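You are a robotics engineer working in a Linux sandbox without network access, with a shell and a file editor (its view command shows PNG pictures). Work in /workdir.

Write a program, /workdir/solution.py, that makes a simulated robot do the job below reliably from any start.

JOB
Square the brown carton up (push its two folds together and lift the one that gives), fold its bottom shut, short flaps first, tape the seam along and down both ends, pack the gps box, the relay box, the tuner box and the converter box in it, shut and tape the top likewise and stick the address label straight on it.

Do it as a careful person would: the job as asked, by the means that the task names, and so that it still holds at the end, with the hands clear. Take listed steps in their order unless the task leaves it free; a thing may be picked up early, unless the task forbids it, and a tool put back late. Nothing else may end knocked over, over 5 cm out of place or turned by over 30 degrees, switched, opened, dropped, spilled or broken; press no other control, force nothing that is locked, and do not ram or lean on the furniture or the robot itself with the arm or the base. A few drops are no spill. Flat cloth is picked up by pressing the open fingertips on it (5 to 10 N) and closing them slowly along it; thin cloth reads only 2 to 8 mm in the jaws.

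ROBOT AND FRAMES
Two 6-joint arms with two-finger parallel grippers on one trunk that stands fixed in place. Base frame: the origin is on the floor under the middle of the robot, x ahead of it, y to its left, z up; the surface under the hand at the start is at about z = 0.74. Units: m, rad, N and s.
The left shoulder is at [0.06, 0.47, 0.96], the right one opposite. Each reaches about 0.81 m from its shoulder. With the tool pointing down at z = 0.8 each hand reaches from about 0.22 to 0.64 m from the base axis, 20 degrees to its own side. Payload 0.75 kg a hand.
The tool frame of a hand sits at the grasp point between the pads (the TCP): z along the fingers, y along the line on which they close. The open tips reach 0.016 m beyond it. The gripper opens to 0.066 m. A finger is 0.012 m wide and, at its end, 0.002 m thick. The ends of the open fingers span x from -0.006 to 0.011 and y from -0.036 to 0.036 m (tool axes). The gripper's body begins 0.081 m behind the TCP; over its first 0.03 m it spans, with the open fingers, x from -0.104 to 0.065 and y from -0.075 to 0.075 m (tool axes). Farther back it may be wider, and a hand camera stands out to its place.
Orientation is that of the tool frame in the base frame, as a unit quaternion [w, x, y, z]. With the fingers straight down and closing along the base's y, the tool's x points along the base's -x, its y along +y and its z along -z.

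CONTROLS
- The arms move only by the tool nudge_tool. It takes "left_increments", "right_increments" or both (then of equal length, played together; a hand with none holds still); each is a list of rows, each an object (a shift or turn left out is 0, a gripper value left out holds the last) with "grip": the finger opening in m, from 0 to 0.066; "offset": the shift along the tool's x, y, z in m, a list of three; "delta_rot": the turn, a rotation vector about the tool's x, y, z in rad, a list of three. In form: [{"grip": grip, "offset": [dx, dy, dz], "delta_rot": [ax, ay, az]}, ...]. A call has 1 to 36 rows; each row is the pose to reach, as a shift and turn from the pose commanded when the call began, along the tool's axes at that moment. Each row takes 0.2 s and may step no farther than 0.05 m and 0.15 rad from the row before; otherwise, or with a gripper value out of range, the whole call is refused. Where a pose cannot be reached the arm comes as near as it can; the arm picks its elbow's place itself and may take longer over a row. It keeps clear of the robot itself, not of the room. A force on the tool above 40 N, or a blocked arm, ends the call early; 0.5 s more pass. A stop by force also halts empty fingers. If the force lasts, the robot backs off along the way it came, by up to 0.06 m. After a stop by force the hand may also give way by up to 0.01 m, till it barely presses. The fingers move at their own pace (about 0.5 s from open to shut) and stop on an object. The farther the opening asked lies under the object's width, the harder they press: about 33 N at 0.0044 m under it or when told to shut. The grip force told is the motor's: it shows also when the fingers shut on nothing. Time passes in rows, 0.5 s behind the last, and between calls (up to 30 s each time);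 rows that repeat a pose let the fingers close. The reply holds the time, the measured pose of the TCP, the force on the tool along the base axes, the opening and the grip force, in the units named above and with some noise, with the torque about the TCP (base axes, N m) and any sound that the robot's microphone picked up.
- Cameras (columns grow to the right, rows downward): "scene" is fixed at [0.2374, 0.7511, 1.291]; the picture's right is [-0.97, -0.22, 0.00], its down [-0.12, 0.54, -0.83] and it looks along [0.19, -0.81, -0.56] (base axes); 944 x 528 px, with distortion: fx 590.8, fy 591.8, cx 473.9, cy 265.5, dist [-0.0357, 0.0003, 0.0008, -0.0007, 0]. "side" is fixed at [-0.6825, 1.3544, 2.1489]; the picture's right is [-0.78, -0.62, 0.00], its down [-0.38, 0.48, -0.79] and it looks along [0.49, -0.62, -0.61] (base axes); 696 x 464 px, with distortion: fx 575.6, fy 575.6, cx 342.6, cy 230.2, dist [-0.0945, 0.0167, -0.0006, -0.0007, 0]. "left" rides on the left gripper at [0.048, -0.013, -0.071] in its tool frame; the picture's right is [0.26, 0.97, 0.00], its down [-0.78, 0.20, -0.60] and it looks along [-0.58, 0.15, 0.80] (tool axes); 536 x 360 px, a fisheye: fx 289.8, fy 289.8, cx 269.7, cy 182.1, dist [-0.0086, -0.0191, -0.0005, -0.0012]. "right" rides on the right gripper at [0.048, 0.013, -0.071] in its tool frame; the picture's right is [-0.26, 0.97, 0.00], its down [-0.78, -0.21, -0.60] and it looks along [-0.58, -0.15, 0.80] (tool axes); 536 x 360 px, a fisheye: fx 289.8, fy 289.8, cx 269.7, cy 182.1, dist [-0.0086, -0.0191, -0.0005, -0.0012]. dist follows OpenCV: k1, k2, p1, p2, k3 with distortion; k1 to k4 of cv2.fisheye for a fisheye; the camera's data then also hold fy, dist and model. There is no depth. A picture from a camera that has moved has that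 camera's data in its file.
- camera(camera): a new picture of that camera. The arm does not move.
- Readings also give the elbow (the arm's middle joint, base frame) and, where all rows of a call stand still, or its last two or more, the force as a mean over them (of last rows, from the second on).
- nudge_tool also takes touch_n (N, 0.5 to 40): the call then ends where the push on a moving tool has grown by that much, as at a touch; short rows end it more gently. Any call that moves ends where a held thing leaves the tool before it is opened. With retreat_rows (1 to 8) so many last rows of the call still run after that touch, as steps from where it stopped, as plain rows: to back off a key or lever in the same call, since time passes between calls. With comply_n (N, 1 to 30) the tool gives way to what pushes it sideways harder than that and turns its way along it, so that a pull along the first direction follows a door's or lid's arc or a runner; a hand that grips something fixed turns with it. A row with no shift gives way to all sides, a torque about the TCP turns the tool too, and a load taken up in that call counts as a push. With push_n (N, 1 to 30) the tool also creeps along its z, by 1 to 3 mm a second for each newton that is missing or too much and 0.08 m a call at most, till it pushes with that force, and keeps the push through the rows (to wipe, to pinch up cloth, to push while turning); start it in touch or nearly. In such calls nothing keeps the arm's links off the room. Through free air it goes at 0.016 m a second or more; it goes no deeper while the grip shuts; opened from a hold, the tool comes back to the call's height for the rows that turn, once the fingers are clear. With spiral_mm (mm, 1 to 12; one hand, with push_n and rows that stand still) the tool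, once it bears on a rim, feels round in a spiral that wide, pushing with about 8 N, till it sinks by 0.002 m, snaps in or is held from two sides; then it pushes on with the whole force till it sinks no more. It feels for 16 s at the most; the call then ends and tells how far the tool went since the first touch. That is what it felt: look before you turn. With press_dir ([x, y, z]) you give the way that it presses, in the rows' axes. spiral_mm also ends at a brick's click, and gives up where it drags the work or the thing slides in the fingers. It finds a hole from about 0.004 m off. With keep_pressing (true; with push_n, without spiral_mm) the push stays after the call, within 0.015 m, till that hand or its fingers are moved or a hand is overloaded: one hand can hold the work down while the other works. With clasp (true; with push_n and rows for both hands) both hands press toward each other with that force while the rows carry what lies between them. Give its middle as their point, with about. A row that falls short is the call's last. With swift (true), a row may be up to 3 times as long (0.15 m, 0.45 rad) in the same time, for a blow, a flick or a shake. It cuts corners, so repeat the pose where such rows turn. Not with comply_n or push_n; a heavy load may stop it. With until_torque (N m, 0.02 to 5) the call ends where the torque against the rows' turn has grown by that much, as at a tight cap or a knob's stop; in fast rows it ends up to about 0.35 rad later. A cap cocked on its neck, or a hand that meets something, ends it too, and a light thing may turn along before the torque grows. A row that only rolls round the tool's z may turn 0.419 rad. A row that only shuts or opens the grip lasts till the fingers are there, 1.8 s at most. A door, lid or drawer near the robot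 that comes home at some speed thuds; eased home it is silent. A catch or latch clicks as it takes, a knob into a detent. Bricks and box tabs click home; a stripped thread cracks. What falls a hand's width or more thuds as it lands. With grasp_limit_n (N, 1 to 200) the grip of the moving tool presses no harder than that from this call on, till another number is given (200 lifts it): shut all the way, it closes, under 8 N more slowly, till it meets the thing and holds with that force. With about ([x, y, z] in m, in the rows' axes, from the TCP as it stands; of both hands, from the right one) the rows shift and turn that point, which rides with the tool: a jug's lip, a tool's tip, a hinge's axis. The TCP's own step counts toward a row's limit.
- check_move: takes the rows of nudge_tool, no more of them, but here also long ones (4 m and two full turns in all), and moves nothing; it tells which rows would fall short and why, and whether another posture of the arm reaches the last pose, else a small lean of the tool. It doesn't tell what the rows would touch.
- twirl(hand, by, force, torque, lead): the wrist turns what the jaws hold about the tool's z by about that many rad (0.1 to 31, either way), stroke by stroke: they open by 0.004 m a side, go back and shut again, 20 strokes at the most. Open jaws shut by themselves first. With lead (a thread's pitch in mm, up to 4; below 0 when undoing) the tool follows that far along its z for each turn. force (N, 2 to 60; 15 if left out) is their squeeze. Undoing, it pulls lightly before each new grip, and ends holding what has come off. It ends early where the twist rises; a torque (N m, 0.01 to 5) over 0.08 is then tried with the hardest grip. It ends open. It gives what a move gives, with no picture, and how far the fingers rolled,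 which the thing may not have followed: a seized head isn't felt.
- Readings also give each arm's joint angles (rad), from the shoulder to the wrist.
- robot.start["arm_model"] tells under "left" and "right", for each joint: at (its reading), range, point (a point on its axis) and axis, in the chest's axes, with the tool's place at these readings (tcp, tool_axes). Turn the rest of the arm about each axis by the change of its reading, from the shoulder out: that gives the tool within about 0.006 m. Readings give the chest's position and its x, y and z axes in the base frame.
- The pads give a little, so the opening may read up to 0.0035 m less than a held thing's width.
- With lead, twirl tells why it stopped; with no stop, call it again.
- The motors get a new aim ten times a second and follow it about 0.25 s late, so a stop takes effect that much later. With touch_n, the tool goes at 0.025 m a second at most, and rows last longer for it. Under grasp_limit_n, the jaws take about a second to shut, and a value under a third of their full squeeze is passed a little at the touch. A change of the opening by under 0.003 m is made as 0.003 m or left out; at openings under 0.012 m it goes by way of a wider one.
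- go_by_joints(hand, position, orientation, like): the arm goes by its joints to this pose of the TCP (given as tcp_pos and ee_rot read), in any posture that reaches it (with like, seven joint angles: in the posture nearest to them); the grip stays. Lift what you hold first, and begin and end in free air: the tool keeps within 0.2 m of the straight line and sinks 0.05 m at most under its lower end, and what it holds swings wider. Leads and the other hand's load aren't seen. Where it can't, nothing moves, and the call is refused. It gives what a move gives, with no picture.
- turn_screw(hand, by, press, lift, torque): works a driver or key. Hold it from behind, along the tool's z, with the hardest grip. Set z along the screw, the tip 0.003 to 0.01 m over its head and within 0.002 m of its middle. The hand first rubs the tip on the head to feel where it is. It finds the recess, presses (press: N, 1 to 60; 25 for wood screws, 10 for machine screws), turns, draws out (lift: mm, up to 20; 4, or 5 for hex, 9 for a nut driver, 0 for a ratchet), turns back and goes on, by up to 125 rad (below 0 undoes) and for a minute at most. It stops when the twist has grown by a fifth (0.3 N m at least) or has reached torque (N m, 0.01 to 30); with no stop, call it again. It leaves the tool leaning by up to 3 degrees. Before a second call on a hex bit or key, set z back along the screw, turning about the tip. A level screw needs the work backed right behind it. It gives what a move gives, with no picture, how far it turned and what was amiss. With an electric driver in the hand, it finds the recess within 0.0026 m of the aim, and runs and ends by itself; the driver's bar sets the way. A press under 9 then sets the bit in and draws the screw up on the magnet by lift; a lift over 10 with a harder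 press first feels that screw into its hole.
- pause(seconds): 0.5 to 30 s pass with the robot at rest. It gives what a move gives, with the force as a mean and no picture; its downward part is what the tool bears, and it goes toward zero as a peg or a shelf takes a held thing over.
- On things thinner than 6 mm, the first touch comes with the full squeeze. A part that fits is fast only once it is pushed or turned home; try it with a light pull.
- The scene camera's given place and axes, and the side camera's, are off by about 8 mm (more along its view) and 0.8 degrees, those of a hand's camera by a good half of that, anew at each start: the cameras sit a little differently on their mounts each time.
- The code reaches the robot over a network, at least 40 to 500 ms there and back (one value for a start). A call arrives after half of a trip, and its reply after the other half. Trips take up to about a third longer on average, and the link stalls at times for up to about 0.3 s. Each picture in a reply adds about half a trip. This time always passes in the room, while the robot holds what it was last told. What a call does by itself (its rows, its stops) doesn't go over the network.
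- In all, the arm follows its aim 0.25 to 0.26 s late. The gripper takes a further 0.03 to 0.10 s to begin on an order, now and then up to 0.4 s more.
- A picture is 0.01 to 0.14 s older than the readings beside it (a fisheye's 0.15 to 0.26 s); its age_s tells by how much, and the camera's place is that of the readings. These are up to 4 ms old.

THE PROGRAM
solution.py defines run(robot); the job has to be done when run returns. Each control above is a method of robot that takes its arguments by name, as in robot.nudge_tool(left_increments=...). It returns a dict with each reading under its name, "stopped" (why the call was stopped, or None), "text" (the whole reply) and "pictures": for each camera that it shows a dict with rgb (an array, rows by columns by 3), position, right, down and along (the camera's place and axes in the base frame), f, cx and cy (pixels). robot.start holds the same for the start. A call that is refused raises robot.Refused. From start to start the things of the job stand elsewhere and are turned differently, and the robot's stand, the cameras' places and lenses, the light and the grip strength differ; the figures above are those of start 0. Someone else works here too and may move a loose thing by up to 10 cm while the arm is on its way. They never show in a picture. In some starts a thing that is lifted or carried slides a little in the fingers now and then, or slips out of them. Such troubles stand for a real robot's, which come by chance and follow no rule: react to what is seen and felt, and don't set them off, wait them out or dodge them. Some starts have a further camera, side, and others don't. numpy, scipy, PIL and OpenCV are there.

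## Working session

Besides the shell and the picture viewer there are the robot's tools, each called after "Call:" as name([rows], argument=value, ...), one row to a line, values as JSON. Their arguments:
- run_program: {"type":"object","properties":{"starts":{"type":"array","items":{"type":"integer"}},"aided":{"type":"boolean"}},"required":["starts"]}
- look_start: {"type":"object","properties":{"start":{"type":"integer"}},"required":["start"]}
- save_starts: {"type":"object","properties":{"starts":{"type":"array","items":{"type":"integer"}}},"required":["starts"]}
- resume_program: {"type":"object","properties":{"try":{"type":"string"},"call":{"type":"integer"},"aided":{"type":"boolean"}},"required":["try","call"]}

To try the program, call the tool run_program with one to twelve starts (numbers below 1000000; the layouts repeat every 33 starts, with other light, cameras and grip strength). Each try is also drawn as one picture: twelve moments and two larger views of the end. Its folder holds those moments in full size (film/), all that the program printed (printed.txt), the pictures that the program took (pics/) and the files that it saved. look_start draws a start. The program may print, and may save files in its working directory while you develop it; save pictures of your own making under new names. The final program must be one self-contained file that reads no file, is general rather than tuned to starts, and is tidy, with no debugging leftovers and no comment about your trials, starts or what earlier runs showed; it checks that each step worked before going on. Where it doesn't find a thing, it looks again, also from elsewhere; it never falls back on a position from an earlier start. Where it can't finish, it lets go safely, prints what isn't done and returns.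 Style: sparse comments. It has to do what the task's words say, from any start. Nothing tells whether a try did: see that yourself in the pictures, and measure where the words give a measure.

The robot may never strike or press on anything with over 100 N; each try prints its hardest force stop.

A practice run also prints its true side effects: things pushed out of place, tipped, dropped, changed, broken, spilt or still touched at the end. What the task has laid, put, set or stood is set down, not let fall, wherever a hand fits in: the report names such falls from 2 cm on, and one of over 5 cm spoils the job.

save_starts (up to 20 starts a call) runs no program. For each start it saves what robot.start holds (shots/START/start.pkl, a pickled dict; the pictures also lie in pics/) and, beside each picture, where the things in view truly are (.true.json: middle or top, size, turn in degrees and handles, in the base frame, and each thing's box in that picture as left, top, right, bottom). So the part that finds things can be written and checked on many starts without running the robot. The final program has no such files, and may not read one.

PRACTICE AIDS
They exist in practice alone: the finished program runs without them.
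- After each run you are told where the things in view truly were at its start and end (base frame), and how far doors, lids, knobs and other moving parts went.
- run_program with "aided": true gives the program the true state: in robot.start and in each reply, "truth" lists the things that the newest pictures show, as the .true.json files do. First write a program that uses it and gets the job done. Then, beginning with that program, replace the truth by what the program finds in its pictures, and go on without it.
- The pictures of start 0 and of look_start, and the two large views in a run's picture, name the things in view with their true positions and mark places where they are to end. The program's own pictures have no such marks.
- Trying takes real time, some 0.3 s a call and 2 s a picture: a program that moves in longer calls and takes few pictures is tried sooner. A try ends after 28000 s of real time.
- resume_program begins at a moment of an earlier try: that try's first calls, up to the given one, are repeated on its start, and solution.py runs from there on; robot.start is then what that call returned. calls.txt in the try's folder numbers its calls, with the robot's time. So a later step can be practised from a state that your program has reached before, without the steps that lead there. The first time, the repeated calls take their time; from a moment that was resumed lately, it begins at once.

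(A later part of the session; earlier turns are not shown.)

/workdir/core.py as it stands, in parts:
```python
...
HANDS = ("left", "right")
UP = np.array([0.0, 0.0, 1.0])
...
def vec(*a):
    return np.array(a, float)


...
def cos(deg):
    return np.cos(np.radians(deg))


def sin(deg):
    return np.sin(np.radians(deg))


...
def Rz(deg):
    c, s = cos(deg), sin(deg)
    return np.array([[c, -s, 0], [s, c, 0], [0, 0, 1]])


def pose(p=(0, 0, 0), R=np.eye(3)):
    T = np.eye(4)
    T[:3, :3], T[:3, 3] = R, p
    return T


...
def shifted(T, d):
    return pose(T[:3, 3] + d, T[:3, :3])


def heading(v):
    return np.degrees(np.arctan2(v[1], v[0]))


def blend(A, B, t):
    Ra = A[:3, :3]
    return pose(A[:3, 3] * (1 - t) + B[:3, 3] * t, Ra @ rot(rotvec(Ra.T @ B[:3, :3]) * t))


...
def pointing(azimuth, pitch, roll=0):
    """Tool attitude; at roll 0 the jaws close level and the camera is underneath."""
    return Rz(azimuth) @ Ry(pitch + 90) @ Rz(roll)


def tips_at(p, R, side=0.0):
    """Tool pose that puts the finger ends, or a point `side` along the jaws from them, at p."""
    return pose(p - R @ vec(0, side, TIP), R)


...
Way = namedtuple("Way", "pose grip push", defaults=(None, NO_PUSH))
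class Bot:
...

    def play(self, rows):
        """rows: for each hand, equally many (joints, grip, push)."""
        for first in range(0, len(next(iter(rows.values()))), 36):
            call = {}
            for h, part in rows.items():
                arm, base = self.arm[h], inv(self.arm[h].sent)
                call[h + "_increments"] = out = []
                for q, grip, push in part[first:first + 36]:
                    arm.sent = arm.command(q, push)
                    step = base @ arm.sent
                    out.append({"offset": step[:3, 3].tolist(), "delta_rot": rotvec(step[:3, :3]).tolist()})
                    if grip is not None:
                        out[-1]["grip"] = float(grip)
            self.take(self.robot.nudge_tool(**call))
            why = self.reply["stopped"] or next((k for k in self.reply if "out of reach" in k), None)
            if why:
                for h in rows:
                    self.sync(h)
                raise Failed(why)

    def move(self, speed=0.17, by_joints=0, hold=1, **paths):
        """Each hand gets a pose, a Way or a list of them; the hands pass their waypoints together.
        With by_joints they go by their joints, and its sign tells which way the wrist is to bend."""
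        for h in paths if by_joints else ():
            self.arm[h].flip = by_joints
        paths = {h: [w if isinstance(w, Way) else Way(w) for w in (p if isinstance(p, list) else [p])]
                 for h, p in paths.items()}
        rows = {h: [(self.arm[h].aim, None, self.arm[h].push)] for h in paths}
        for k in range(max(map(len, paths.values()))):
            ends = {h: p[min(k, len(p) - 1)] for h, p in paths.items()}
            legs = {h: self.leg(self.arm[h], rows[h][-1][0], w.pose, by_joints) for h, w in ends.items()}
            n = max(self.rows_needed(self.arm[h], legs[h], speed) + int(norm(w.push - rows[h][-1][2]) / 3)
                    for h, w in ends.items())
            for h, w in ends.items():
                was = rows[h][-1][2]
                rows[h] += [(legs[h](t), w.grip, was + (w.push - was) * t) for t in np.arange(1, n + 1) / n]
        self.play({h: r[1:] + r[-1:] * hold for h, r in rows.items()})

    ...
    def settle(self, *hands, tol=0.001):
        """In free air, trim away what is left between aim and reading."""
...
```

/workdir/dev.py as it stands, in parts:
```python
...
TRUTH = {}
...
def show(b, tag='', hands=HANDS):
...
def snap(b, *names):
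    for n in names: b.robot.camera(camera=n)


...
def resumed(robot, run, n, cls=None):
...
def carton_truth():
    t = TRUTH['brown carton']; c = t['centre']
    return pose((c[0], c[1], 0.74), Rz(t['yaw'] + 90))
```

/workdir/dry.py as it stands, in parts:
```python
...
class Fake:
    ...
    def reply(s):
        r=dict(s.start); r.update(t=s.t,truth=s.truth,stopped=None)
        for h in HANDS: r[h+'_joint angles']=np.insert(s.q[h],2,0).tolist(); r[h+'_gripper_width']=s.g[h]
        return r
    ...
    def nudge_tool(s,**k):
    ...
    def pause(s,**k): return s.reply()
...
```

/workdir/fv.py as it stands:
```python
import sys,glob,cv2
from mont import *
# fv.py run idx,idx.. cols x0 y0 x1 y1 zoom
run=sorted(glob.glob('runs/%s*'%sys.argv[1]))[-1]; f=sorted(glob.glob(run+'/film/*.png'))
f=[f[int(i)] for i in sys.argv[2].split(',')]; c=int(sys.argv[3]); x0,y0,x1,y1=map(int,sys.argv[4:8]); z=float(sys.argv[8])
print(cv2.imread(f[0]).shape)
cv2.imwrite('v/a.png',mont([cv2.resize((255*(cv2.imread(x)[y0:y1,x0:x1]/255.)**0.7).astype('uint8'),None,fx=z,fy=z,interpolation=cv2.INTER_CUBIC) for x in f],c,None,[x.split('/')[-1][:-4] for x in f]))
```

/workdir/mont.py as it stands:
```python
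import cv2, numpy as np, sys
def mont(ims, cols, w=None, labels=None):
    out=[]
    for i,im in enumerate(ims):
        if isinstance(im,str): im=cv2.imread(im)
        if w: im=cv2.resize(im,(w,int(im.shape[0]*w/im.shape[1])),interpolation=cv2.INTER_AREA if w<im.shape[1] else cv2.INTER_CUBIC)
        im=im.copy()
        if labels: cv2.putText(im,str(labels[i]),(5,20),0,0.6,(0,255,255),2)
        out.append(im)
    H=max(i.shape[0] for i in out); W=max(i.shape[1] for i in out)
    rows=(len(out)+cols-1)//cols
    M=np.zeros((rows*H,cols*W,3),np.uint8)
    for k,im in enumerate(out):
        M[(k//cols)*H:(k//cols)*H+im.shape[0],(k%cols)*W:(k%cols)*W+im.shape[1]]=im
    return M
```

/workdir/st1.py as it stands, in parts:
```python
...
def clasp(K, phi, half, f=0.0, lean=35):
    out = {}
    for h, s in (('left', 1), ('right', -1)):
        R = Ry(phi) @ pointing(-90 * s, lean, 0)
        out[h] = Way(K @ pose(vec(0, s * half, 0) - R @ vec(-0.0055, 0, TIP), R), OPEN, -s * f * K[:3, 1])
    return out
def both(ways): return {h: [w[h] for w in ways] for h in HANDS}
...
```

```bash
cd /workdir; cat > e6.py <<'EOF'
@safe
def run(robot):
    b = resumed(robot, '044', 29); snap(b, 'scene')
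    C = carton_truth(); th = TRUTH['brown carton left wall']['now']
    K0 = C @ pose((0, -0.075 * cos(th), 0.0035 + 0.075 * sin(th)))
    K1 = pose((0.43, -0.06, 0.74 + 0.1265 + 0.002), Rz(10))
    b.move(right=shifted(b.right.goal, vec(0, -0.15, 0.05)))
    a0, a1, top, F = -35, 55, 0.9, 15
    b.move(by_joints=-1, **clasp(shifted(K0, UP * 0.15), a0, 0.2)); show(b, 'by')
    b.move(**both([clasp(K0, a0, 0.135)])); b.settle(*HANDS); show(b, 'beside')
    for f in (0, 5, 10, F):
        b.move(speed=0.05, **both([clasp(K0, a0, 0.1135, f)])); show(b, 'clasped %d' % f)
    for z in (0.005, 0.015, 0.04, 0.08):
        b.move(speed=0.05, **both([clasp(shifted(K0, UP * z), a0, 0.1135, F)])); show(b, 'lift %.3f' % z)
    snap(b, 'scene')
    def at(t):
        K = blend(K0, K1, t); K[2, 3] = top; return clasp(K, a0 + (a1 - a0) * t, 0.1135, F)
    b.move(speed=0.1, **both([at(t) for t in np.linspace(0, 0.5, 4)[1:]])); show(b, 'half')
    b.move(speed=0.1, **both([at(t) for t in np.linspace(0.5, 1, 4)[1:]])); show(b, 'turned')
    b.move(speed=0.05, **clasp(K1, a1, 0.1135, F)); show(b, 'set')
    b.move(speed=0.05, **both([clasp(K1, a1, 0.1135, 0), clasp(K1, a1, 0.14)])); show(b, 'let go')
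    snap(b, 'scene')
EOF
./mk st1.py e6.py; python3 dry.py 044 29 | grep -v '\[' | head
```

```text
(no output)
```

Call:
resume_program(try="044_start34", call=29, aided=true)

```text
start 34: the program ran to its end; ended at 87 s after 20 calls; force stops 0; side effects: none; picture: runs/046_start34/film.png
truly, at the start (base frame, m): brown carton middle [0.462, 0.041, 0.742], turned -86.0 degrees; gps box middle [0.508, 0.296, 0.76], turned 106.0 degrees; brown carton inside top [0.418, 0.038, 0.818], turned -86.0 degrees; relay box middle [0.475, 0.381, 0.757], turned 106.0 degrees; tuner box middle [0.39, 0.26, 0.756], turned 106.0 degrees; converter box middle [0.358, 0.347, 0.762], turned 106.0 degrees; address label middle [0.334, -0.519, 0.815], turned -104.0 degrees; brown carton back bottom flap middle [0.385, -0.115, 0.751], turned to 0.0 degrees (shut 90.0, open 0.0); brown carton front bottom flap middle [0.373, 0.034, 0.742], turned to 0.0 degrees (shut 90.0, open 0.0); brown carton left bottom flap middle [0.375, 0.07, 0.748], turned to 0.0 degrees (shut 90.0, open 0.0); brown carton right bottom flap middle [0.392, -0.15, 0.744], turned to -0.0 degrees (shut 90.0, open 0.0); black order tray middle [0.43, 0.321, 0.747], turned 106.0 degrees; brown carton back wall middle [0.474, -0.108, 0.751], turned to 178.0 degrees (shut 90.0, open 0.0); brown carton left wall middle [0.459, 0.076, 0.748], turned to 2.0 degrees (shut 90.0, open 0.0); brown carton left top flap middle [0.544, 0.083, 0.748], turned to 0.0 degrees (shut 90.0, open 0.0); brown carton back top flap middle [0.562, -0.101, 0.751], turned to 0.0 degrees (shut 90.0, open 0.0)
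truly, at the end (base frame, m): brown carton middle [0.455, -0.042, 0.742], turned -82.0 degrees; gps box middle [0.508, 0.296, 0.76], turned 106.0 degrees; brown carton inside top [0.411, -0.049, 0.818], turned -82.0 degrees; relay box middle [0.475, 0.381, 0.757], turned 106.0 degrees; tuner box middle [0.39, 0.26, 0.756], turned 106.0 degrees; converter box middle [0.358, 0.347, 0.762], turned 106.0 degrees; address label middle [0.334, -0.519, 0.815], turned -104.0 degrees; brown carton left wall middle [0.44, 0.06, 0.818], turned to 83.4 degrees (shut 90.0, open 0.0); brown carton right wall middle [0.472, -0.161, 0.818], turned to 83.4 degrees (shut 90.0, open 0.0); brown carton left bottom flap middle [0.356, 0.048, 0.818], turned to 0.0 degrees (shut 90.0, open 0.0); brown carton right bottom flap middle [0.388, -0.173, 0.818], turned to 1.3 degrees (shut 90.0, open 0.0); brown carton right top flap middle [0.556, -0.149, 0.818], turned to -0.0 degrees (shut 90.0, open 0.0); red tape gun middle [0.431, -0.305, 0.769], turned -2.0 degrees; brown carton left top flap middle [0.524, 0.072, 0.818], turned to 0.0 degrees (shut 90.0, open 0.0); brown carton back wall middle [0.457, -0.059, 0.894], turned to 96.6 degrees (shut 90.0, open 0.0); brown carton back bottom flap middle [0.369, -0.072, 0.894], turned to 0.1 degrees (shut 90.0, open 0.0)
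truly, parts that move: brown carton back bottom flap turns from 90 (shut) to 0 (open) degrees: 0 at the start, 0 to 0.1 on the way, 0.1 at the end; brown carton front bottom flap turns from 90 (shut) to 0 (open) degrees: 0 at the start, 0 to 1.2 on the way, 1.2 at the end; brown carton left bottom flap turns from 90 (shut) to 0 (open) degrees: 0 at the start, 0 to 0 on the way, 0 at the end; brown carton right bottom flap turns from 90 (shut) to 0 (open) degrees: -0 at the start, -0 to 2.8 on the way, 1.3 at the end; brown carton back wall turns from 90 (shut) to 0 (open) degrees: 178 at the start, 94.6 to 178 on the way, 96.6 at the end; brown carton left wall turns from 90 (shut) to 0 (open) degrees: 2 at the start, 2 to 85.4 on the way, 83.4 at the end; brown carton left top flap turns from 90 (shut) to 0 (open) degrees: 0 at the start, 0 to 0 on the way, 0 at the end; brown carton back top flap turns from 90 (shut) to 0 (open) degrees: 0 at the start, 0 to 0.1 on the way, 0.1 at the end
by [32 t64] l1,2,-3 F3,-3,0 r0,0,0 F4,1,-2 | lw=85 rw=85 [0.41, -0.031, 0.742] y-86.0 t0
beside [35 t68] l-1,1,-1 F-1,1,1 r-3,-1,-2 F1,0,1 | lw=85 rw=85 [0.41, -0.031, 0.742] y-86.0 t0
clasped 0 [36 t69] l2,0,1 F-3,4,2 r2,2,2 F-3,-2,2 | lw=85 rw=85 [0.41, -0.031, 0.742] y-86.0 t0
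clasped 5 [37 t70] l3,3,2 F-2,6,1 r3,-1,3 F-2,-4,1 | lw=85 rw=85 [0.414, -0.03, 0.742] y-83.0 t0
clasped 10 [38 t71] l15,15,0 F-2,4,2 r14,-15,3 F-2,-3,1 | lw=57 rw=57 [0.421, -0.022, 0.779] y-79.0 t20
clasped 15 [39 t72] l20,24,-3 F-2,5,0 r21,-24,1 F-2,-3,1 | lw=50 rbf=3 rw=50 [0.419, -0.023, 0.788] y-78.0 t25
lift 0.005 [40 t73] l21,27,-5 F1,1,-4 r23,-25,0 F2,0,-4 | lw=48 rw=48 [0.418, -0.022, 0.792] y-79.0 t27
lift 0.015 [41 t74] l22,27,-5 F2,-2,-5 r26,-28,0 F2,1,-4 | lw=48 rw=48 [0.416, -0.022, 0.796] y-79.0 t30
lift 0.040 [42 t76] l24,26,-4 F3,-2,-3 r28,-28,2 F2,1,-5 | lw=50 rw=50 [0.417, -0.029, 0.807] y-80.0 t37
lift 0.080 [43 t77] l25,25,-3 F1,1,-3 r26,-28,0 F0,-1,-3 | lw=56 rw=56 [0.42, -0.049, 0.828] y-77.0 t52
half [45 t80] l23,24,-7 F-2,3,1 r29,-32,0 F-4,-1,0 | lw=50 rw=50
turned [46 t83] l20,20,-2 F-3,3,2 r28,-34,2 F-5,-4,1 | lw=51 rw=51
set [47 t84] l20,20,-2 F-3,3,2 r27,-35,0 F-4,-3,2 | lw=51 rw=51
let go [48 t87] l3,-1,8 F4,-2,-3 r4,1,7 F5,1,-2 | lw=83 rw=83
```

```bash
cd /workdir; ls runs/046_start34/film runs/046_start34/pics; python3 fv.py 046 7,8,9,10 2 160 60 480 330 2
```

```text
runs/046_start34/film:
00_51s.png
01_54s.png
02_54s.png
03_64s.png
04_69s.png
05_74s.png
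06_74s.png
07_77s.png
08_83s.png
09_87s.png
10_87s.png
11_87s.png

runs/046_start34/pics:
041_scene.json
041_scene.png
058_scene.json
058_scene.png
064_scene.json
064_scene.png
(400, 640, 3)
```

View /workdir/v/a.png

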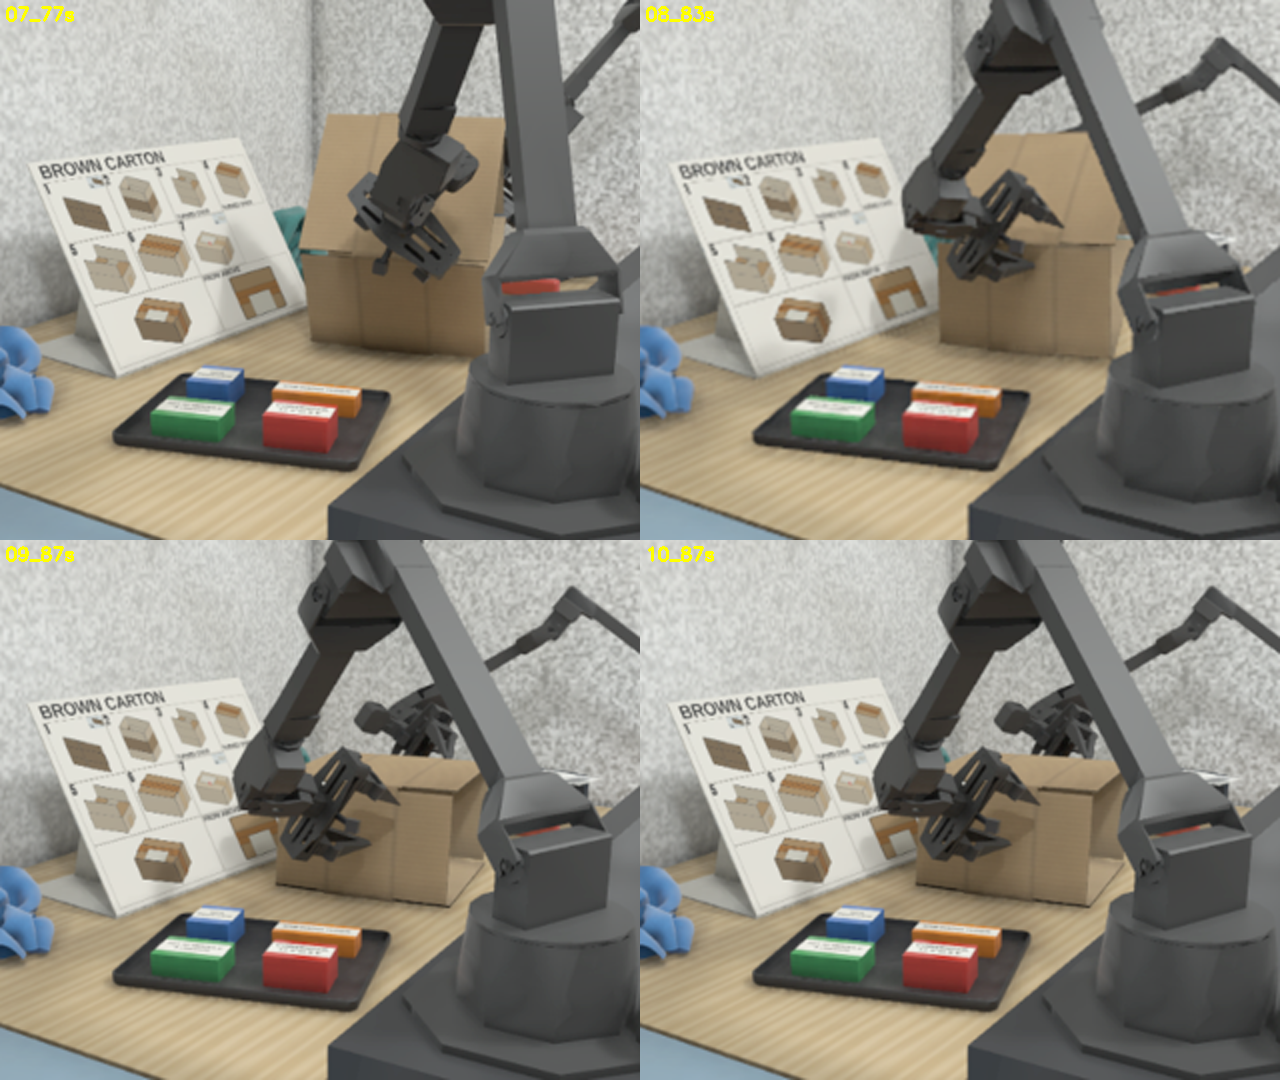

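```bash
cd /workdir
python3 - <<'EOF'
s=open('core.py').read()
s=s.replace("def play(self, rows):","def play(self, rows, **options):").replace("self.robot.nudge_tool(**call))","self.robot.nudge_tool(**call, **options))")
s=s.replace("def move(self, speed=0.17, by_joints=0, hold=1, **paths):","def move(self, speed=0.17, by_joints=0, hold=1, squeeze=None, **paths):")
s=s.replace("self.play({h: r[1:] + r[-1:] * hold for h, r in rows.items()})","self.play({h: r[1:] + r[-1:] * hold for h, r in rows.items()}, **({\"grasp_limit_n\": squeeze} if squeeze else {}))")
open('core.py','w').write(s)
EOF
cat > st2.py <<'EOF'
def pinch(K, pitch, grip=None, back=0.0):
    R = pointing(0, pitch, 0)
    return {h: Way(K @ pose(vec(0, s * 0.11, 0) - back * R[:, 2], R), grip) for h, s in (('left', 1), ('right', -1))}
EOF
cat > e6.py <<'EOF'
@safe
def run(robot):
    b = resumed(robot, '044', 29)
    C = carton_truth(); th = TRUTH['brown carton left wall']['now']
    P0 = C @ pose((-0.1265 + 0.012, -0.075 * cos(th), 0.0035 + 0.075 * sin(th)))
    b.move(right=shifted(b.right.goal, vec(0, -0.1, 0.1)))
    p0 = 48
    b.move(by_joints=1, **pinch(shifted(P0, UP * 0.1), p0, 0.05, 0.07)); show(b, 'by')
    b.move(**both([pinch(P0, p0, None, 0.05)])); b.settle(*HANDS); show(b, 'before'); snap(b, 'left')
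    b.move(speed=0.08, **pinch(P0, p0)); show(b, 'at')
    b.move(hold=8, squeeze=3, **pinch(P0, p0, 0)); show(b, 'shut'); print([b.reply[h + '_gripper_' + k] for h in HANDS for k in ('width', 'force')])
    P1 = pose((0.40, -0.03, 0.74 + 0.253 - 0.012), Rz(10))
    def at(t, dz=0):
        a = 90 * t
        K = blend(P0, P1, 1 - cos(a)); K[2, 3] = 0.74 + 0.241 * sin(a) + 0.078 * cos(a) + dz
        return pinch(K, p0 + (85 - p0) * t)
    for ts in ((0.1, 0.2, 0.3), (0.4, 0.5, 0.6), (0.7, 0.8, 0.9, 1)):
        b.move(speed=0.1, **both([at(t, 0.025 * min(1, t * 3)) for t in ts])); show(b, 'up'); print([b.reply[h + '_gripper_' + k] for h in HANDS for k in ('width', 'force')])
    snap(b, 'scene')
    b.move(speed=0.05, **at(1, -0.002)); show(b, 'set')
    b.move(hold=3, squeeze=200, **pinch(P1, 85, 0.04)); show(b, 'open')
    b.move(**pinch(P1, 70, 0.04, 0.05)); show(b, 'off')
    snap(b, 'scene')
EOF
./mk st1.py st2.py e6.py; python3 dry.py 044 29 | cut -c1-150
```

```text
by [31 t7] l0,2,1 F0,0,0 r1,1,-1 F0,0,0 | lw=85 [0.41, -0.031, 0.742] y-86.0 t0
before [34 t11] l0,0,0 F0,0,0 r0,0,0 F0,0,0 | lw=85 [0.41, -0.031, 0.742] y-86.0 t0
at [36 t12] l-1,5,-4 F0,0,0 r-2,-6,-3 F0,0,0 | lw=85 [0.41, -0.031, 0.742] y-86.0 t0
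shut [37 t15] l-1,5,-4 F0,0,0 r-2,-6,-3 F0,0,0 | lw=85 [0.41, -0.031, 0.742] y-86.0 t0
[0.0, 0.0, 0.0, 0.2]
up [38 t17] l-1,3,-13 F0,0,0 r-2,-3,-12 F0,0,0 | lw=85 [0.41, -0.031, 0.742] y-86.0 t0
[0.0, 0.0, 0.0, 0.2]
up [39 t19] l0,2,-4 F0,0,0 r-1,-2,-5 F0,0,0 | lw=85 [0.41, -0.031, 0.742] y-86.0 t0
[0.0, 0.0, 0.0, 0.2]
up [40 t21] l0,2,-5 F0,0,0 r-1,-2,-5 F0,0,0 | lw=85 [0.41, -0.031, 0.742] y-86.0 t0
[0.0, 0.0, 0.0, 0.2]
set [42 t22] l1,0,0 F0,0,0 r0,0,0 F0,0,0 | lw=85 [0.41, -0.031, 0.742] y-86.0 t0
open [43 t24] l0,1,-4 F0,0,0 r0,-1,-4 F0,0,0 | lw=85 [0.41, -0.031, 0.742] y-86.0 t0
off [44 t25] l2,0,-9 F0,0,0 r2,0,-9 F0,0,0 | lw=85 [0.41, -0.031, 0.742] y-86.0 t0
```

Call:
resume_program(try="044_start34", call=29, aided=true)

```text
start 34: the program ran to its end; ended at 82 s after 16 calls; force stops 0; side effects: none; picture: runs/047_start34/film.png
truly, at the start (base frame, m): brown carton middle [0.462, 0.041, 0.742], turned -86.0 degrees; gps box middle [0.508, 0.296, 0.76], turned 106.0 degrees; brown carton inside top [0.418, 0.038, 0.818], turned -86.0 degrees; relay box middle [0.475, 0.381, 0.757], turned 106.0 degrees; tuner box middle [0.39, 0.26, 0.756], turned 106.0 degrees; converter box middle [0.358, 0.347, 0.762], turned 106.0 degrees; address label middle [0.334, -0.519, 0.815], turned -104.0 degrees; brown carton back bottom flap middle [0.385, -0.115, 0.751], turned to 0.0 degrees (shut 90.0, open 0.0); brown carton front bottom flap middle [0.373, 0.034, 0.742], turned to 0.0 degrees (shut 90.0, open 0.0); brown carton left bottom flap middle [0.375, 0.07, 0.748], turned to 0.0 degrees (shut 90.0, open 0.0); brown carton right bottom flap middle [0.392, -0.15, 0.744], turned to -0.0 degrees (shut 90.0, open 0.0); black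 order tray middle [0.43, 0.321, 0.747], turned 106.0 degrees; brown carton back wall middle [0.474, -0.108, 0.751], turned to 178.0 degrees (shut 90.0, open 0.0); brown carton left wall middle [0.459, 0.076, 0.748], turned to 2.0 degrees (shut 90.0, open 0.0); brown carton left top flap middle [0.544, 0.083, 0.748], turned to 0.0 degrees (shut 90.0, open 0.0); brown carton back top flap middle [0.562, -0.101, 0.751], turned to 0.0 degrees (shut 90.0, open 0.0)
truly, at the end (base frame, m): brown carton middle [0.334, -0.04, 0.866], turned -80.0 degrees; gps box middle [0.508, 0.296, 0.76], turned 106.0 degrees; brown carton inside top [0.41, -0.026, 0.911], turned -80.0 degrees; relay box middle [0.475, 0.381, 0.757], turned 106.0 degrees; tuner box middle [0.39, 0.26, 0.756], turned 106.0 degrees; converter box middle [0.358, 0.347, 0.762], turned 106.0 degrees; address label middle [0.334, -0.519, 0.815], turned -104.0 degrees; brown carton left bottom flap middle [0.39, 0.083, 0.951], turned to 0.1 degrees (shut 90.0, open 0.0); brown carton right bottom flap middle [0.43, -0.137, 0.951], turned to 0.2 degrees (shut 90.0, open 0.0); brown carton front bottom flap middle [0.335, -0.04, 0.955], turned to 0.6 degrees (shut 90.0, open 0.0); brown carton left wall middle [0.39, 0.083, 0.866], turned to 89.5 degrees (shut 90.0, open 0.0); brown carton right wall middle [0.43, -0.137, 0.866], turned to 89.5 degrees (shut 90.0, open 0.0); brown carton back bottom flap middle [0.486, -0.013, 0.955], turned to 0.1 degrees (shut 90.0, open 0.0); brown carton back wall middle [0.486, -0.013, 0.866], turned to 90.5 degrees (shut 90.0, open 0.0); brown carton left top flap middle [0.39, 0.083, 0.782], turned to 0.0 degrees (shut 90.0, open 0.0); brown carton right top flap middle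 [0.43, -0.137, 0.782], turned to -0.0 degrees (shut 90.0, open 0.0)
truly, parts that move: brown carton back bottom flap turns from 90 (shut) to 0 (open) degrees: 0 at the start, 0 to 0.1 on the way, 0.1 at the end; brown carton front bottom flap turns from 90 (shut) to 0 (open) degrees: 0 at the start, 0 to 0.6 on the way, 0.6 at the end; brown carton left bottom flap turns from 90 (shut) to 0 (open) degrees: 0 at the start, -0.1 to 2.2 on the way, 0.1 at the end; brown carton right bottom flap turns from 90 (shut) to 0 (open) degrees: -0 at the start, -0 to 3.1 on the way, 0.2 at the end; brown carton back wall turns from 90 (shut) to 0 (open) degrees: 178 at the start, 89.9 to 178 on the way, 90.5 at the end; brown carton left wall turns from 90 (shut) to 0 (open) degrees: 2 at the start, 2 to 90.1 on the way, 89.5 at the end; brown carton left top flap turns from 90 (shut) to 0 (open) degrees: 0 at the start, 0 to 0 on the way, 0 at the end; brown carton back top flap turns from 90 (shut) to 0 (open) degrees: 0 at the start, 0 to 0.1 on the way, 0.1 at the end
by [31 t61] l2,1,0 F0,3,0 r1,-1,-1 F1,4,0 | lw=85 rw=85 [0.41, -0.031, 0.742] y-86.0 t0
before [34 t64] l0,-1,2 F0,0,2 r0,-1,0 F-1,-1,2 | lw=85 rw=85 [0.41, -0.031, 0.742] y-86.0 t0
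at [36 t66] l-1,0,0 F0,3,1 r0,-1,0 F-2,-3,2 | lw=85 rw=85 [0.41, -0.031, 0.742] y-86.0 t0
shut [37 t71] l-3,1,0 F-1,1,3 r-1,-2,0 F-1,-3,0 | lbf=2 lw=89 rbf=3 rw=89 [0.411, -0.035, 0.742] y-86.0 t0
[0.0033, 5.2, 0.0039, 2.7]
up [38 t74] l0,-1,3 F0,0,-2 r0,0,1 F0,1,-4 | lw=89 rw=89 [0.364, -0.037, 0.812] y-85.0 t34
[0.0033, 3.1, 0.0036, 1.8]
up [39 t75] l0,-1,0 F-3,5,-2 r1,1,2 F-3,-4,-2 | lw=90 rw=90 [0.309, -0.04, 0.867] y-84.0 t72
[0.0033, 2.6, 0.0036, 1.8]
up [40 t77] l1,-1,1 F-4,6,-2 r1,1,1 F-5,-4,-3 | lw=90 rw=90 [0.336, -0.039, 0.879] y-80.0 t87
[0.0033, 2.8, 0.0033, 4.8]
set [42 t79] l-1,-1,-2 F1,-1,5 r-1,1,-1 F0,0,6 | lw=90 rw=90 [0.333, -0.04, 0.866] y-80.0 t90
open [43 t80] l0,-2,1 F-3,4,-1 r0,1,3 F-2,-2,-1 | lw=90 rw=90 [0.334, -0.04, 0.866] y-80.0 t90
off [44 t82] l1,0,3 F3,-6,2 r1,-1,3 F4,4,0 | lw=90 rw=90 [0.334, -0.04, 0.866] y-80.0 t90
```

```bash
cd /workdir
cat >> dev.py <<'EOF'
def upright_truth():
    t = TRUTH['brown carton']; R = Rz(t['yaw'] + 90); l, r = TRUTH['brown carton left wall']['centre'], TRUTH['brown carton right wall']['centre']
    c = (np.array(l) + r) / 2
    return pose((c[0], c[1], t['centre'][2] + 0.0505), Rz(heading(np.array(l) - r) - 90))
EOF
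cat > e7.py <<'EOF'
def shorts(B, a, r=0.055, f=0):
    out = {}
    for h, s in (('left', 1), ('right', -1)):
        p = vec(0, s * (0.11 - r * sin(a) + 0.004 * cos(a)), -0.0035 + r * cos(a) + 0.004 * sin(a))
        out[h] = Way(B @ tips_at(p, pointing(-90 * s, np.interp(a, (0, 90, 150), (35, 55, 75)), 180)), 0)
    return out
@safe
def run(robot):
    b = resumed(robot, '047', 44)
    B = upright_truth(); print(B[:3, 3])
    b.move(**{h: shifted(b.arm[h].goal, B[:3, 1] * 0.06 * s + UP * 0.02) for h, s in (('left', 1), ('right', -1))})
    b.move(by_joints=1, **shorts(B, -35, 0.08)); show(b, 'by')
    b.move(**shorts(B, -15))
    for top in (90, 115, 135, 150):
        b.move(speed=0.1, hold=4, **both([shorts(B, a) for a in np.arange(top, -1, -15)[::-1] if top == 90 or a > 45])); show(b, 'to %d' % top)
        b.move(speed=0.1, hold=2, **both([shorts(B, a) for a in np.arange(top, 29, -15)])); show(b, 'back')
    b.move(**shorts(B, 0, 0.09)); show(b, 'off'); robot.pause(seconds=10); b.robot.pause(seconds=1); show(b, 'later')
    snap(b, 'scene')
EOF
./mk st1.py st2.py e7.py; python3 dry.py 047 44 | cut -c1-100
```

```text
[ 0.41   -0.027   0.9165]
by [46 t6] l1,-3,-1 F0,0,0 r3,1,6 F0,0,0 | lw=90 rw=90 [0.334, -0.04, 0.866] y-80.0 t90
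to 90 [48 t10] l0,1,3 F0,0,0 r0,-2,3 F0,0,0 | lw=90 rw=90 [0.334, -0.04, 0.866] y-80.0 t90
back [49 t12] l1,-3,-2 F0,0,0 r3,1,-2 F0,0,0 | lw=90 rw=90 [0.334, -0.04, 0.866] y-80.0 t90
to 115 [50 t15] l0,0,3 F0,0,0 r1,-2,3 F0,0,0 | lw=90 rw=90 [0.334, -0.04, 0.866] y-80.0 t90
back [51 t18] l1,-3,-2 F0,0,0 r3,1,-2 F0,0,0 | lw=90 rw=90 [0.334, -0.04, 0.866] y-80.0 t90
to 135 [52 t20] l0,0,3 F0,0,0 r1,-1,3 F0,0,0 | lw=90 rw=90 [0.334, -0.04, 0.866] y-80.0 t90
back [53 t23] l1,-3,-2 F0,0,0 r3,1,-2 F0,0,0 | lw=90 rw=90 [0.334, -0.04, 0.866] y-80.0 t90
to 150 [54 t26] l0,0,2 F0,0,0 r1,-1,3 F0,0,0 | lw=90 rw=90 [0.334, -0.04, 0.866] y-80.0 t90
back [55 t29] l1,-3,-2 F0,0,0 r3,1,-2 F0,0,0 | lw=90 rw=90 [0.334, -0.04, 0.866] y-80.0 t90
off [56 t30] l3,-3,-1 F0,0,0 r3,1,-2 F0,0,0 | lw=90 rw=90 [0.334, -0.04, 0.866] y-80.0 t90
later [57 t30] l3,-3,-1 F0,0,0 r3,1,-2 F0,0,0 | lw=90 rw=90 [0.334, -0.04, 0.866] y-80.0 t90
```

Call:
resume_program(try="047_start34", call=44, aided=true)

```text
start 34: the program ran to its end; ended at 123 s after 15 calls; force stops 0; side effects: none; picture: runs/048_start34/film.png
truly, at the start (base frame, m): brown carton middle [0.462, 0.041, 0.742], turned -86.0 degrees; gps box middle [0.508, 0.296, 0.76], turned 106.0 degrees; brown carton inside top [0.418, 0.038, 0.818], turned -86.0 degrees; relay box middle [0.475, 0.381, 0.757], turned 106.0 degrees; tuner box middle [0.39, 0.26, 0.756], turned 106.0 degrees; converter box middle [0.358, 0.347, 0.762], turned 106.0 degrees; address label middle [0.334, -0.519, 0.815], turned -104.0 degrees; brown carton back bottom flap middle [0.385, -0.115, 0.751], turned to 0.0 degrees (shut 90.0, open 0.0); brown carton front bottom flap middle [0.373, 0.034, 0.742], turned to 0.0 degrees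 (shut 90.0, open 0.0); brown carton left bottom flap middle [0.375, 0.07, 0.748], turned to 0.0 degrees (shut 90.0, open 0.0); brown carton right bottom flap middle [0.392, -0.15, 0.744], turned to -0.0 degrees (shut 90.0, open 0.0); black order tray middle [0.43, 0.321, 0.747], turned 106.0 degrees; brown carton back wall middle [0.474, -0.108, 0.751], turned to 178.0 degrees (shut 90.0, open 0.0); brown carton left wall middle [0.459, 0.076, 0.748], turned to 2.0 degrees (shut 90.0, open 0.0); brown carton left top flap middle [0.544, 0.083, 0.748], turned to 0.0 degrees (shut 90.0, open 0.0); brown carton back top flap middle [0.562, -0.101, 0.751], turned to 0.0 degrees (shut 90.0, open 0.0)
truly, at the end (base frame, m): brown carton middle [0.33, -0.034, 0.866], turned -80.0 degrees; gps box middle [0.508, 0.296, 0.76], turned 106.0 degrees; brown carton inside top [0.406, -0.021, 0.911], turned -80.0 degrees; relay box middle [0.475, 0.381, 0.757], turned 106.0 degrees; tuner box middle [0.39, 0.26, 0.756], turned 106.0 degrees; converter box middle [0.358, 0.347, 0.762], turned 106.0 degrees; address label middle [0.334, -0.519, 0.815], turned -104.0 degrees; brown carton left bottom flap middle [0.391, 0.053, 0.931], turned to 63.0 degrees (shut 90.0, open 0.0); brown carton right bottom flap middle [0.421, -0.098, 0.925], turned to 71.6 degrees (shut 90.0, open 0.0); brown carton right wall middle [0.426, -0.134, 0.866], turned to 87.6 degrees (shut 90.0, open 0.0); brown carton left wall middle [0.387, 0.087, 0.866], turned to 87.6 degrees (shut 90.0, open 0.0); brown carton front bottom flap middle [0.329, -0.034, 0.955], turned to -1.4 degrees (shut 90.0, open 0.0); brown carton back bottom flap middle [0.482, -0.013, 0.955], turned to 1.0 degrees (shut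 90.0, open 0.0); brown carton back wall middle [0.482, -0.013, 0.866], turned to 92.4 degrees (shut 90.0, open 0.0); brown carton right top flap middle [0.426, -0.134, 0.782], turned to -0.0 degrees (shut 90.0, open 0.0); brown carton left top flap middle [0.387, 0.087, 0.782], turned to 0.0 degrees (shut 90.0, open 0.0)
truly, parts that move: brown carton back bottom flap turns from 90 (shut) to 0 (open) degrees: 0 at the start, 0 to 7 on the way, 1 at the end; brown carton front bottom flap turns from 90 (shut) to 0 (open) degrees: 0 at the start, -4.8 to 0.6 on the way, -1.4 at the end; brown carton left bottom flap turns from 90 (shut) to 0 (open) degrees: 0 at the start, -0.1 to 113.5 on the way, 63 at the end; brown carton right bottom flap turns from 90 (shut) to 0 (open) degrees: -0 at the start, -0 to 119.8 on the way, 71.6 at the end; brown carton back wall turns from 90 (shut) to 0 (open) degrees: 178 at the start, 89.9 to 178 on the way, 92.4 at the end; brown carton left wall turns from 90 (shut) to 0 (open) degrees: 2 at the start, 2 to 90.1 on the way, 87.6 at the end; brown carton left top flap turns from 90 (shut) to 0 (open) degrees: 0 at the start, 0 to 0 on the way, 0 at the end; brown carton back top flap turns from 90 (shut) to 0 (open) degrees: 0 at the start, 0 to 0.1 on the way, 0.1 at the end
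[ 0.41   -0.027   0.9165]
by [46 t88] l0,0,0 F4,-2,0 r1,1,1 F2,0,1 | lw=90 rw=90 [0.334, -0.04, 0.866] y-80.0 t90
to 90 [48 t92] l-6,-5,-3 F-4,5,3 r-8,6,-2 F-2,-5,3 | lbf=87 lw=89 rbf=86 rw=89 [0.333, -0.038, 0.866] y-80.0 t90
back [49 t94] l0,0,2 F4,-3,-1 r0,0,5 F4,2,-2 | lbf=45 lw=89 rbf=44 rw=89 [0.327, -0.038, 0.866] y-80.0 t90
to 115 [50 t96] l-9,-1,-15 F-3,5,10 r-9,1,-15 F-3,-4,12 | lbf=99 lw=89 rbf=100 rw=89 [0.334, -0.037, 0.866] y-80.0 t90
back [51 t98] l-1,-1,3 F4,-3,0 r0,1,5 F4,3,-2 | lbf=52 lw=89 rbf=52 rw=89 [0.328, -0.038, 0.866] y-80.0 t90
to 135 [52 t101] l-15,0,-27 F-4,7,17 r-14,-2,-25 F-1,-4,16 | kbf=4 lbf=106 lw=89 rbf=109 rw=89 [0.342, -0.035, 0.866] y-80.0 t90
back [53 t104] l0,0,2 F4,-4,0 r1,0,4 F4,2,0 | lbf=58 lw=88 rbf=59 rw=88 [0.329, -0.035, 0.866] y-80.0 t90
to 150 [54 t107] l-16,3,-33 F-4,5,20 r-15,-4,-30 F-1,-3,20 | kbf=7 fbf=-5 lbf=114 lw=88 rbf=120 rw=88 [0.346, -0.033, 0.866] y-80.0 t91
back [55 t110] l0,0,2 F4,-3,0 r2,0,4 F2,2,0 | lbf=63 lw=88 rbf=72 rw=88 [0.33, -0.034, 0.866] y-80.0 t90
off [56 t111] l1,0,0 F3,-3,-1 r1,1,4 F6,3,0 | lbf=63 lw=88 rbf=72 rw=88 [0.33, -0.034, 0.866] y-80.0 t90
later [57 t123] l1,0,0 F3,-3,-1 r1,1,4 F6,3,0 | lbf=63 lw=88 rbf=72 rw=88 [0.33, -0.034, 0.866] y-80.0 t90
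```

```bash
cd /workdir
grep -n -A14 "def gunpose\|def gunR\|class Gun\|def lookat" lib1.py | head -70; cat e5.py | head -50; ls -t v | head -30; grep -l -i "gun" runs/0*/solution.py | tr '\n' ' '
```

```text
115:def lookat(h,target,frm,up=(0,0,1)):
116-    a=unit(A(*target)-A(*frm)); best=None
117-    for roll in range(0,360,15):
118-        M=frame(a,y=np.cross(a,up))@Rz(roll)@frame(CAMA[h],y=A(0,1,0)).T
119-        p=A(*frm)-M@CAMP[h]; q=ik(h,p,M)
120-        if margin(q)>0.05:
121-            c=abs(q[3])+abs(q[5])*0.5+abs(q[4]-0.8)
122-            if best is None or c<best[0]: best=(c,p,M)
123-    return best[1:]
124-GC=A(-0.141,0.050,0); GH=A(-0.235,0.033,0)
125:def gunpose(b,R0):
126-    from scipy.optimize import least_squares
127-    t=next(t for t in b.last['truth'] if t['name']=='red tape gun'); c=A(*t['centre']); d=c-A(*t['handles'][0])
128-    def f(x):
129-        R=rv(x)@R0; y=np.radians(t['yaw'])
130-        return np.r_[(R@(GC-GH)-d)/0.096,np.arccos(np.clip(R[2,2],-1,1))-np.radians(t['tilt']),0.3*(R[1,0]*np.cos(y)-R[0,0]*np.sin(y)),0.01*x]
131-    R=rv(least_squares(f,np.zeros(3)+0.01).x)@R0
132-    return c-R@GC,R
133:def gunR(az,el):
134-    "head trails; az = heading from handle to head; el = handle elevation"
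135-    return Rz(az)@Ry(el)@Rx(90)
136:class Gun:
137-    def __init__(s,b,R0):
138-        s.b=b; s.update(R0)
139-    def update(s,R0=None):
140-        p,R=s.b.meas('right'); g,G=gunpose(s.b,R@s.R if R0 is None else R0); s.p=R.T@(g-p); s.R=R.T@G
141-        print('     > roller',g,'az %.1f el %.1f lean %.1f'%(np.degrees(np.arctan2(G[0,2],-G[1,2])),np.degrees(np.arctan2(-G[2,0],G[2,1])),np.degrees(np.arcsin(G[2,2]))),'in tool',s.p,'T',s.b.last['right_wrist_torque'])
142-    def at(s,p,G):
143-        R=G@s.R.T; return A(*p)-R@s.p,R
CORNER = vec(0.0105, 0, TIP)
def edge(p, R): return pose(p - R @ CORNER, R)
def cp(T): return apply(T, CORNER)
def cz(a): return cp(a.at)[2]
def creep(b, h, z):
    a = b.arm[h]
    for _ in range(7):
        e = z - cz(a)
        if e < 0.0005: break
        b.move(speed=0.03, **{h: shifted(a.goal, UP * min(0.8 * e, 0.004))})
def square(b):
    R = b.right
    C = carton_truth(); Y = C[:3, 1]
    def L(y, z, p=78.5): return C @ edge(vec(0, y, z), pointing(-90, p, 180))
    def Rt(y, z, p=77): return C @ edge(vec(0.005, y, z), pointing(90, p, 180))
    b.move(left=shifted(b.left.goal, UP * 0.05), right=shifted(b.right.goal, UP * 0.05))
    b.move(by_joints=True, left=Way(L(0.114, 0.08), 0), right=Way(Rt(-0.266, 0.08), 0))
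    b.move(left=L(0.114, 0.02), right=Rt(-0.266, 0.02))
    b.move(speed=0.04, left=Way(L(0.114, 0.004), push=-UP * 6), right=Rt(-0.266, 0.007)); show(b, 'down')
    b.move(speed=0.03, right=Way(Rt(-0.25, 0.007), push=Y * 3)); show(b, 'close up')
    y0 = apply(inv(C), cp(R.at))[1]
    c = 0.0035
    b.move(speed=0.04, right=[Rt(y0 - 0.004, 0.008), Way(Rt(y0 - 0.004, 0.003), push=-UP * 3)]); show(b, 'table')
    z0 = cz(R)
    b.move(speed=0.03, right=shifted(R.goal, UP * (c + z0 - cp(R.goal)[2] - 0.003)))
    creep(b, 'right', z0 + c)
    b.play({'right': [(R.aim + vec(0.05 * t, 0, 0, 0, 0, 0), None, NO_PUSH) for t in (0.2, 0.4, 0.6, 0.8, 1, 1)]}); show(b, 'preload'); print(cz(R) - z0)
    _, yl, zl = apply(inv(C), cp(b.left.at)); _, yr, zr = apply(inv(C), cp(R.at))
    GR = R.at
    def arc(a, s=0, p=78.5, f=5):
        return Way(L(yl - 0.22 * (1 - cos(a)) + s, zl + 0.22 * sin(a), p), push=(-Y * cos(a) - UP * sin(a)) * f)
    def stop(a, s, p, up=0.0, f=7): return Way(Rt(yr + s + up * cos(a), zr + up * sin(a), p), push=Y * f * (cos(a) + 0.4 * sin(a)))
    span = lambda: norm(cp(R.at) - cp(b.left.at))
    b.move(speed=0.04, left=[Way(b.left.at, push=-Y * 7), arc(8, f=8)], right=Way(GR, push=Y * 8)); d0 = span(); show(b, 'lift')
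    for a, f in ((8, 12), (8, 16), (8, 21), (25, 20)):
        b.move(speed=0.04, hold=2, left=Way(arc(a).pose, push=(-Y - UP * sin(a / 2)) * f), right=Way(GR, push=Y * f)); show(b, 'push %d %.1f' % (f, (d0 - span()) * 1000))
    if d0 - span() < 0.005: return
    b.move(speed=0.06, left=arc(27, f=7), right=stop(27, 0, 77)); show(b, 'arc27')
    s = 0.17
    b.move(speed=0.07, left=[arc(40, 0.04, 75, 7), arc(52, 0.08, 70, 7), arc(64, 0.12, 65, 7)], right=[stop(40, 0.04, 75), stop(52, 0.08, 73), stop(64, 0.12, 68)]); show(b, 'arc64')
    b.move(speed=0.07, left=[arc(80, s, 60, 8)], right=[stop(80, s, 55, 0.012)]); show(b, 'arc80')
    b.move(right=[Rt(yr + s - 0.05, 0.07, 55), Rt(yr + s - 0.2, 0.26, 55)], left=arc(90, s, 60, 8)); show(b, 'away')
    b.move(speed=0.07, left=[arc(105, s, 60, 7), arc(120, s, 55, 5)]); show(b, 'arc120')
    b.move(speed=0.07, hold=10, left=[arc(135, s, 50, 4)]); show(b, 'arc135'); snap(b, 'scene')
    b.move(speed=0.08, left=[arc(120, s, 55, 0), shifted(arc(105, s, 60, 0).pose, UP * 0.005), shifted(arc(92, s, 60, 0).pose, UP * 0.03)]); show(b, 'off'); snap(b, 'scene')
@safe
def run(robot):
    b = resumed(robot, '029', 8); snap(b, 'scene')
    square(b)
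a.png
a1.png
b.png
m2.png
m1.png
m0.png
runs/019_start0/solution.py runs/020_start0/solution.py runs/021_start0/solution.py runs/022_start0/solution.py runs/023_start0/solution.py runs/024_start0/solution.py runs/025_start0/solution.py runs/026_start0/solution.py runs/026_start34/solution.py runs/026_start68/solution.py 
```

```bash
cd /workdir; awk '/^def run/,0' runs/021_start0/solution.py | cut -c1-220; cat runs/021_start0/printed.txt | cut -c1-200 | tail -20; ls runs/02[0-5]_start0/pics | grep png | tr '\n' ' '
```

```text
def run(robot):
    b=resume(robot,'020')
    b.cam('left')
    g=Gun(b,gunR(0,35))
    hold=b.goal['left']
    b.move(left=b.rel('left',(0,0,0.05)))
    b.move(left=aim('left',(0.47,-0.16,0.75),0.2,tool(-90,25,180)) if 0 else aim('left',(0.47,-0.16,0.75),0.2,tool(-90,35,90)))
    b.cam('left')
    b.move(left=tip((0.44,-0.06,0.79),tool(-90,45))); b.cam('left')
    b.move(left=tip((0.44,-0.06,0.750),tool(-90,45)))
    for el in (50,70,90,105,120,130,140,150):
        b.move(step=0.015,right=g.at((0.422,-0.162,0.762),gunR(-2,el))); g.update(); b.carton()
        if el in (90,120,140,150): b.cam('left')
    b.move(step=0.01,right=b.rel('right',(-0.02,0,0))); g.update(); b.carton(); b.cam('left')
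    b.move(step=0.01,right=b.rel('right',(-0.02,0,0.03))); g.update(); b.carton(); b.cam('left')
    b.save()
  File "<frozen runpy>", line 203, in _run_module_as_main
  File "<frozen runpy>", line 88, in _run_code
  File "solution.py", line 194, in run
    b.move(left=aim('left',(0.47,-0.16,0.75),0.2,tool(-90,25,180)) if 0 else aim('left',(0.47,-0.16,0.75),0.2,tool(-90,35,90)))
    ~~~~~~^^^^^^^^^^^^^^^^^^^^^^^^^^^^^^^^^^^^^^^^^^^^^^^^^^^^^^^^^^^^^^^^^^^^^^^^^^^^^^^^^^^^^^^^^^^^^^^^^^^^^^^^^^^^^^^^^^^^^
  File "solution.py", line 128, in move
    return s.path(step,rstep,hold,verbose,opts,**{h:[w] for h,w in tg.items()})
           ~~~~~~^^^^^^^^^^^^^^^^^^^^^^^^^^^^^^^^^^^^^^^^^^^^^^^^^^^^^^^^^^^^^^
  File "solution.py", line 126, in path
    return s.play(rows,verbose,**opts)
           ~~~~~~^^^^^^^^^^^^^^^^^^^^^
  File "solution.py", line 98, in play
    s.goal[h]=(p,R); s.cmd[h]=p,R=s.comp(h,p,R)
                                  ~~~~~~^^^^^^^
  File "solution.py", line 87, in comp
    if q is None or margin(q)<0: raise Unreachable('%s %s %s'%(h,p,q))
                                 ^^^^^^^^^^^^^^^^^^^^^^^^^^^^^^^^^^^^^
<run_path>.Unreachable: left [ 0.5223 -0.0669  0.7898] [ 0.6891  1.2717  0.5769  0.9514  0.8339 -2.7349]
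020_left.png 023_left.png 031_left.png 032_right.png 038_left.png 039_right.png 040_scene.png 040_left.png 040_left.png 044_left.png 046_left.png 053_left.png 056_left.png 040_left.png 044_left.png 051_left.png 056_left.png 057_right.png 061_left.png 063_left.png 041_scene.png 048_scene.png 049_left.png 052_scene.png 053_left.png 054_scene.png 066_scene.png 078_scene.png 090_scene.png 102_scene.png 
```

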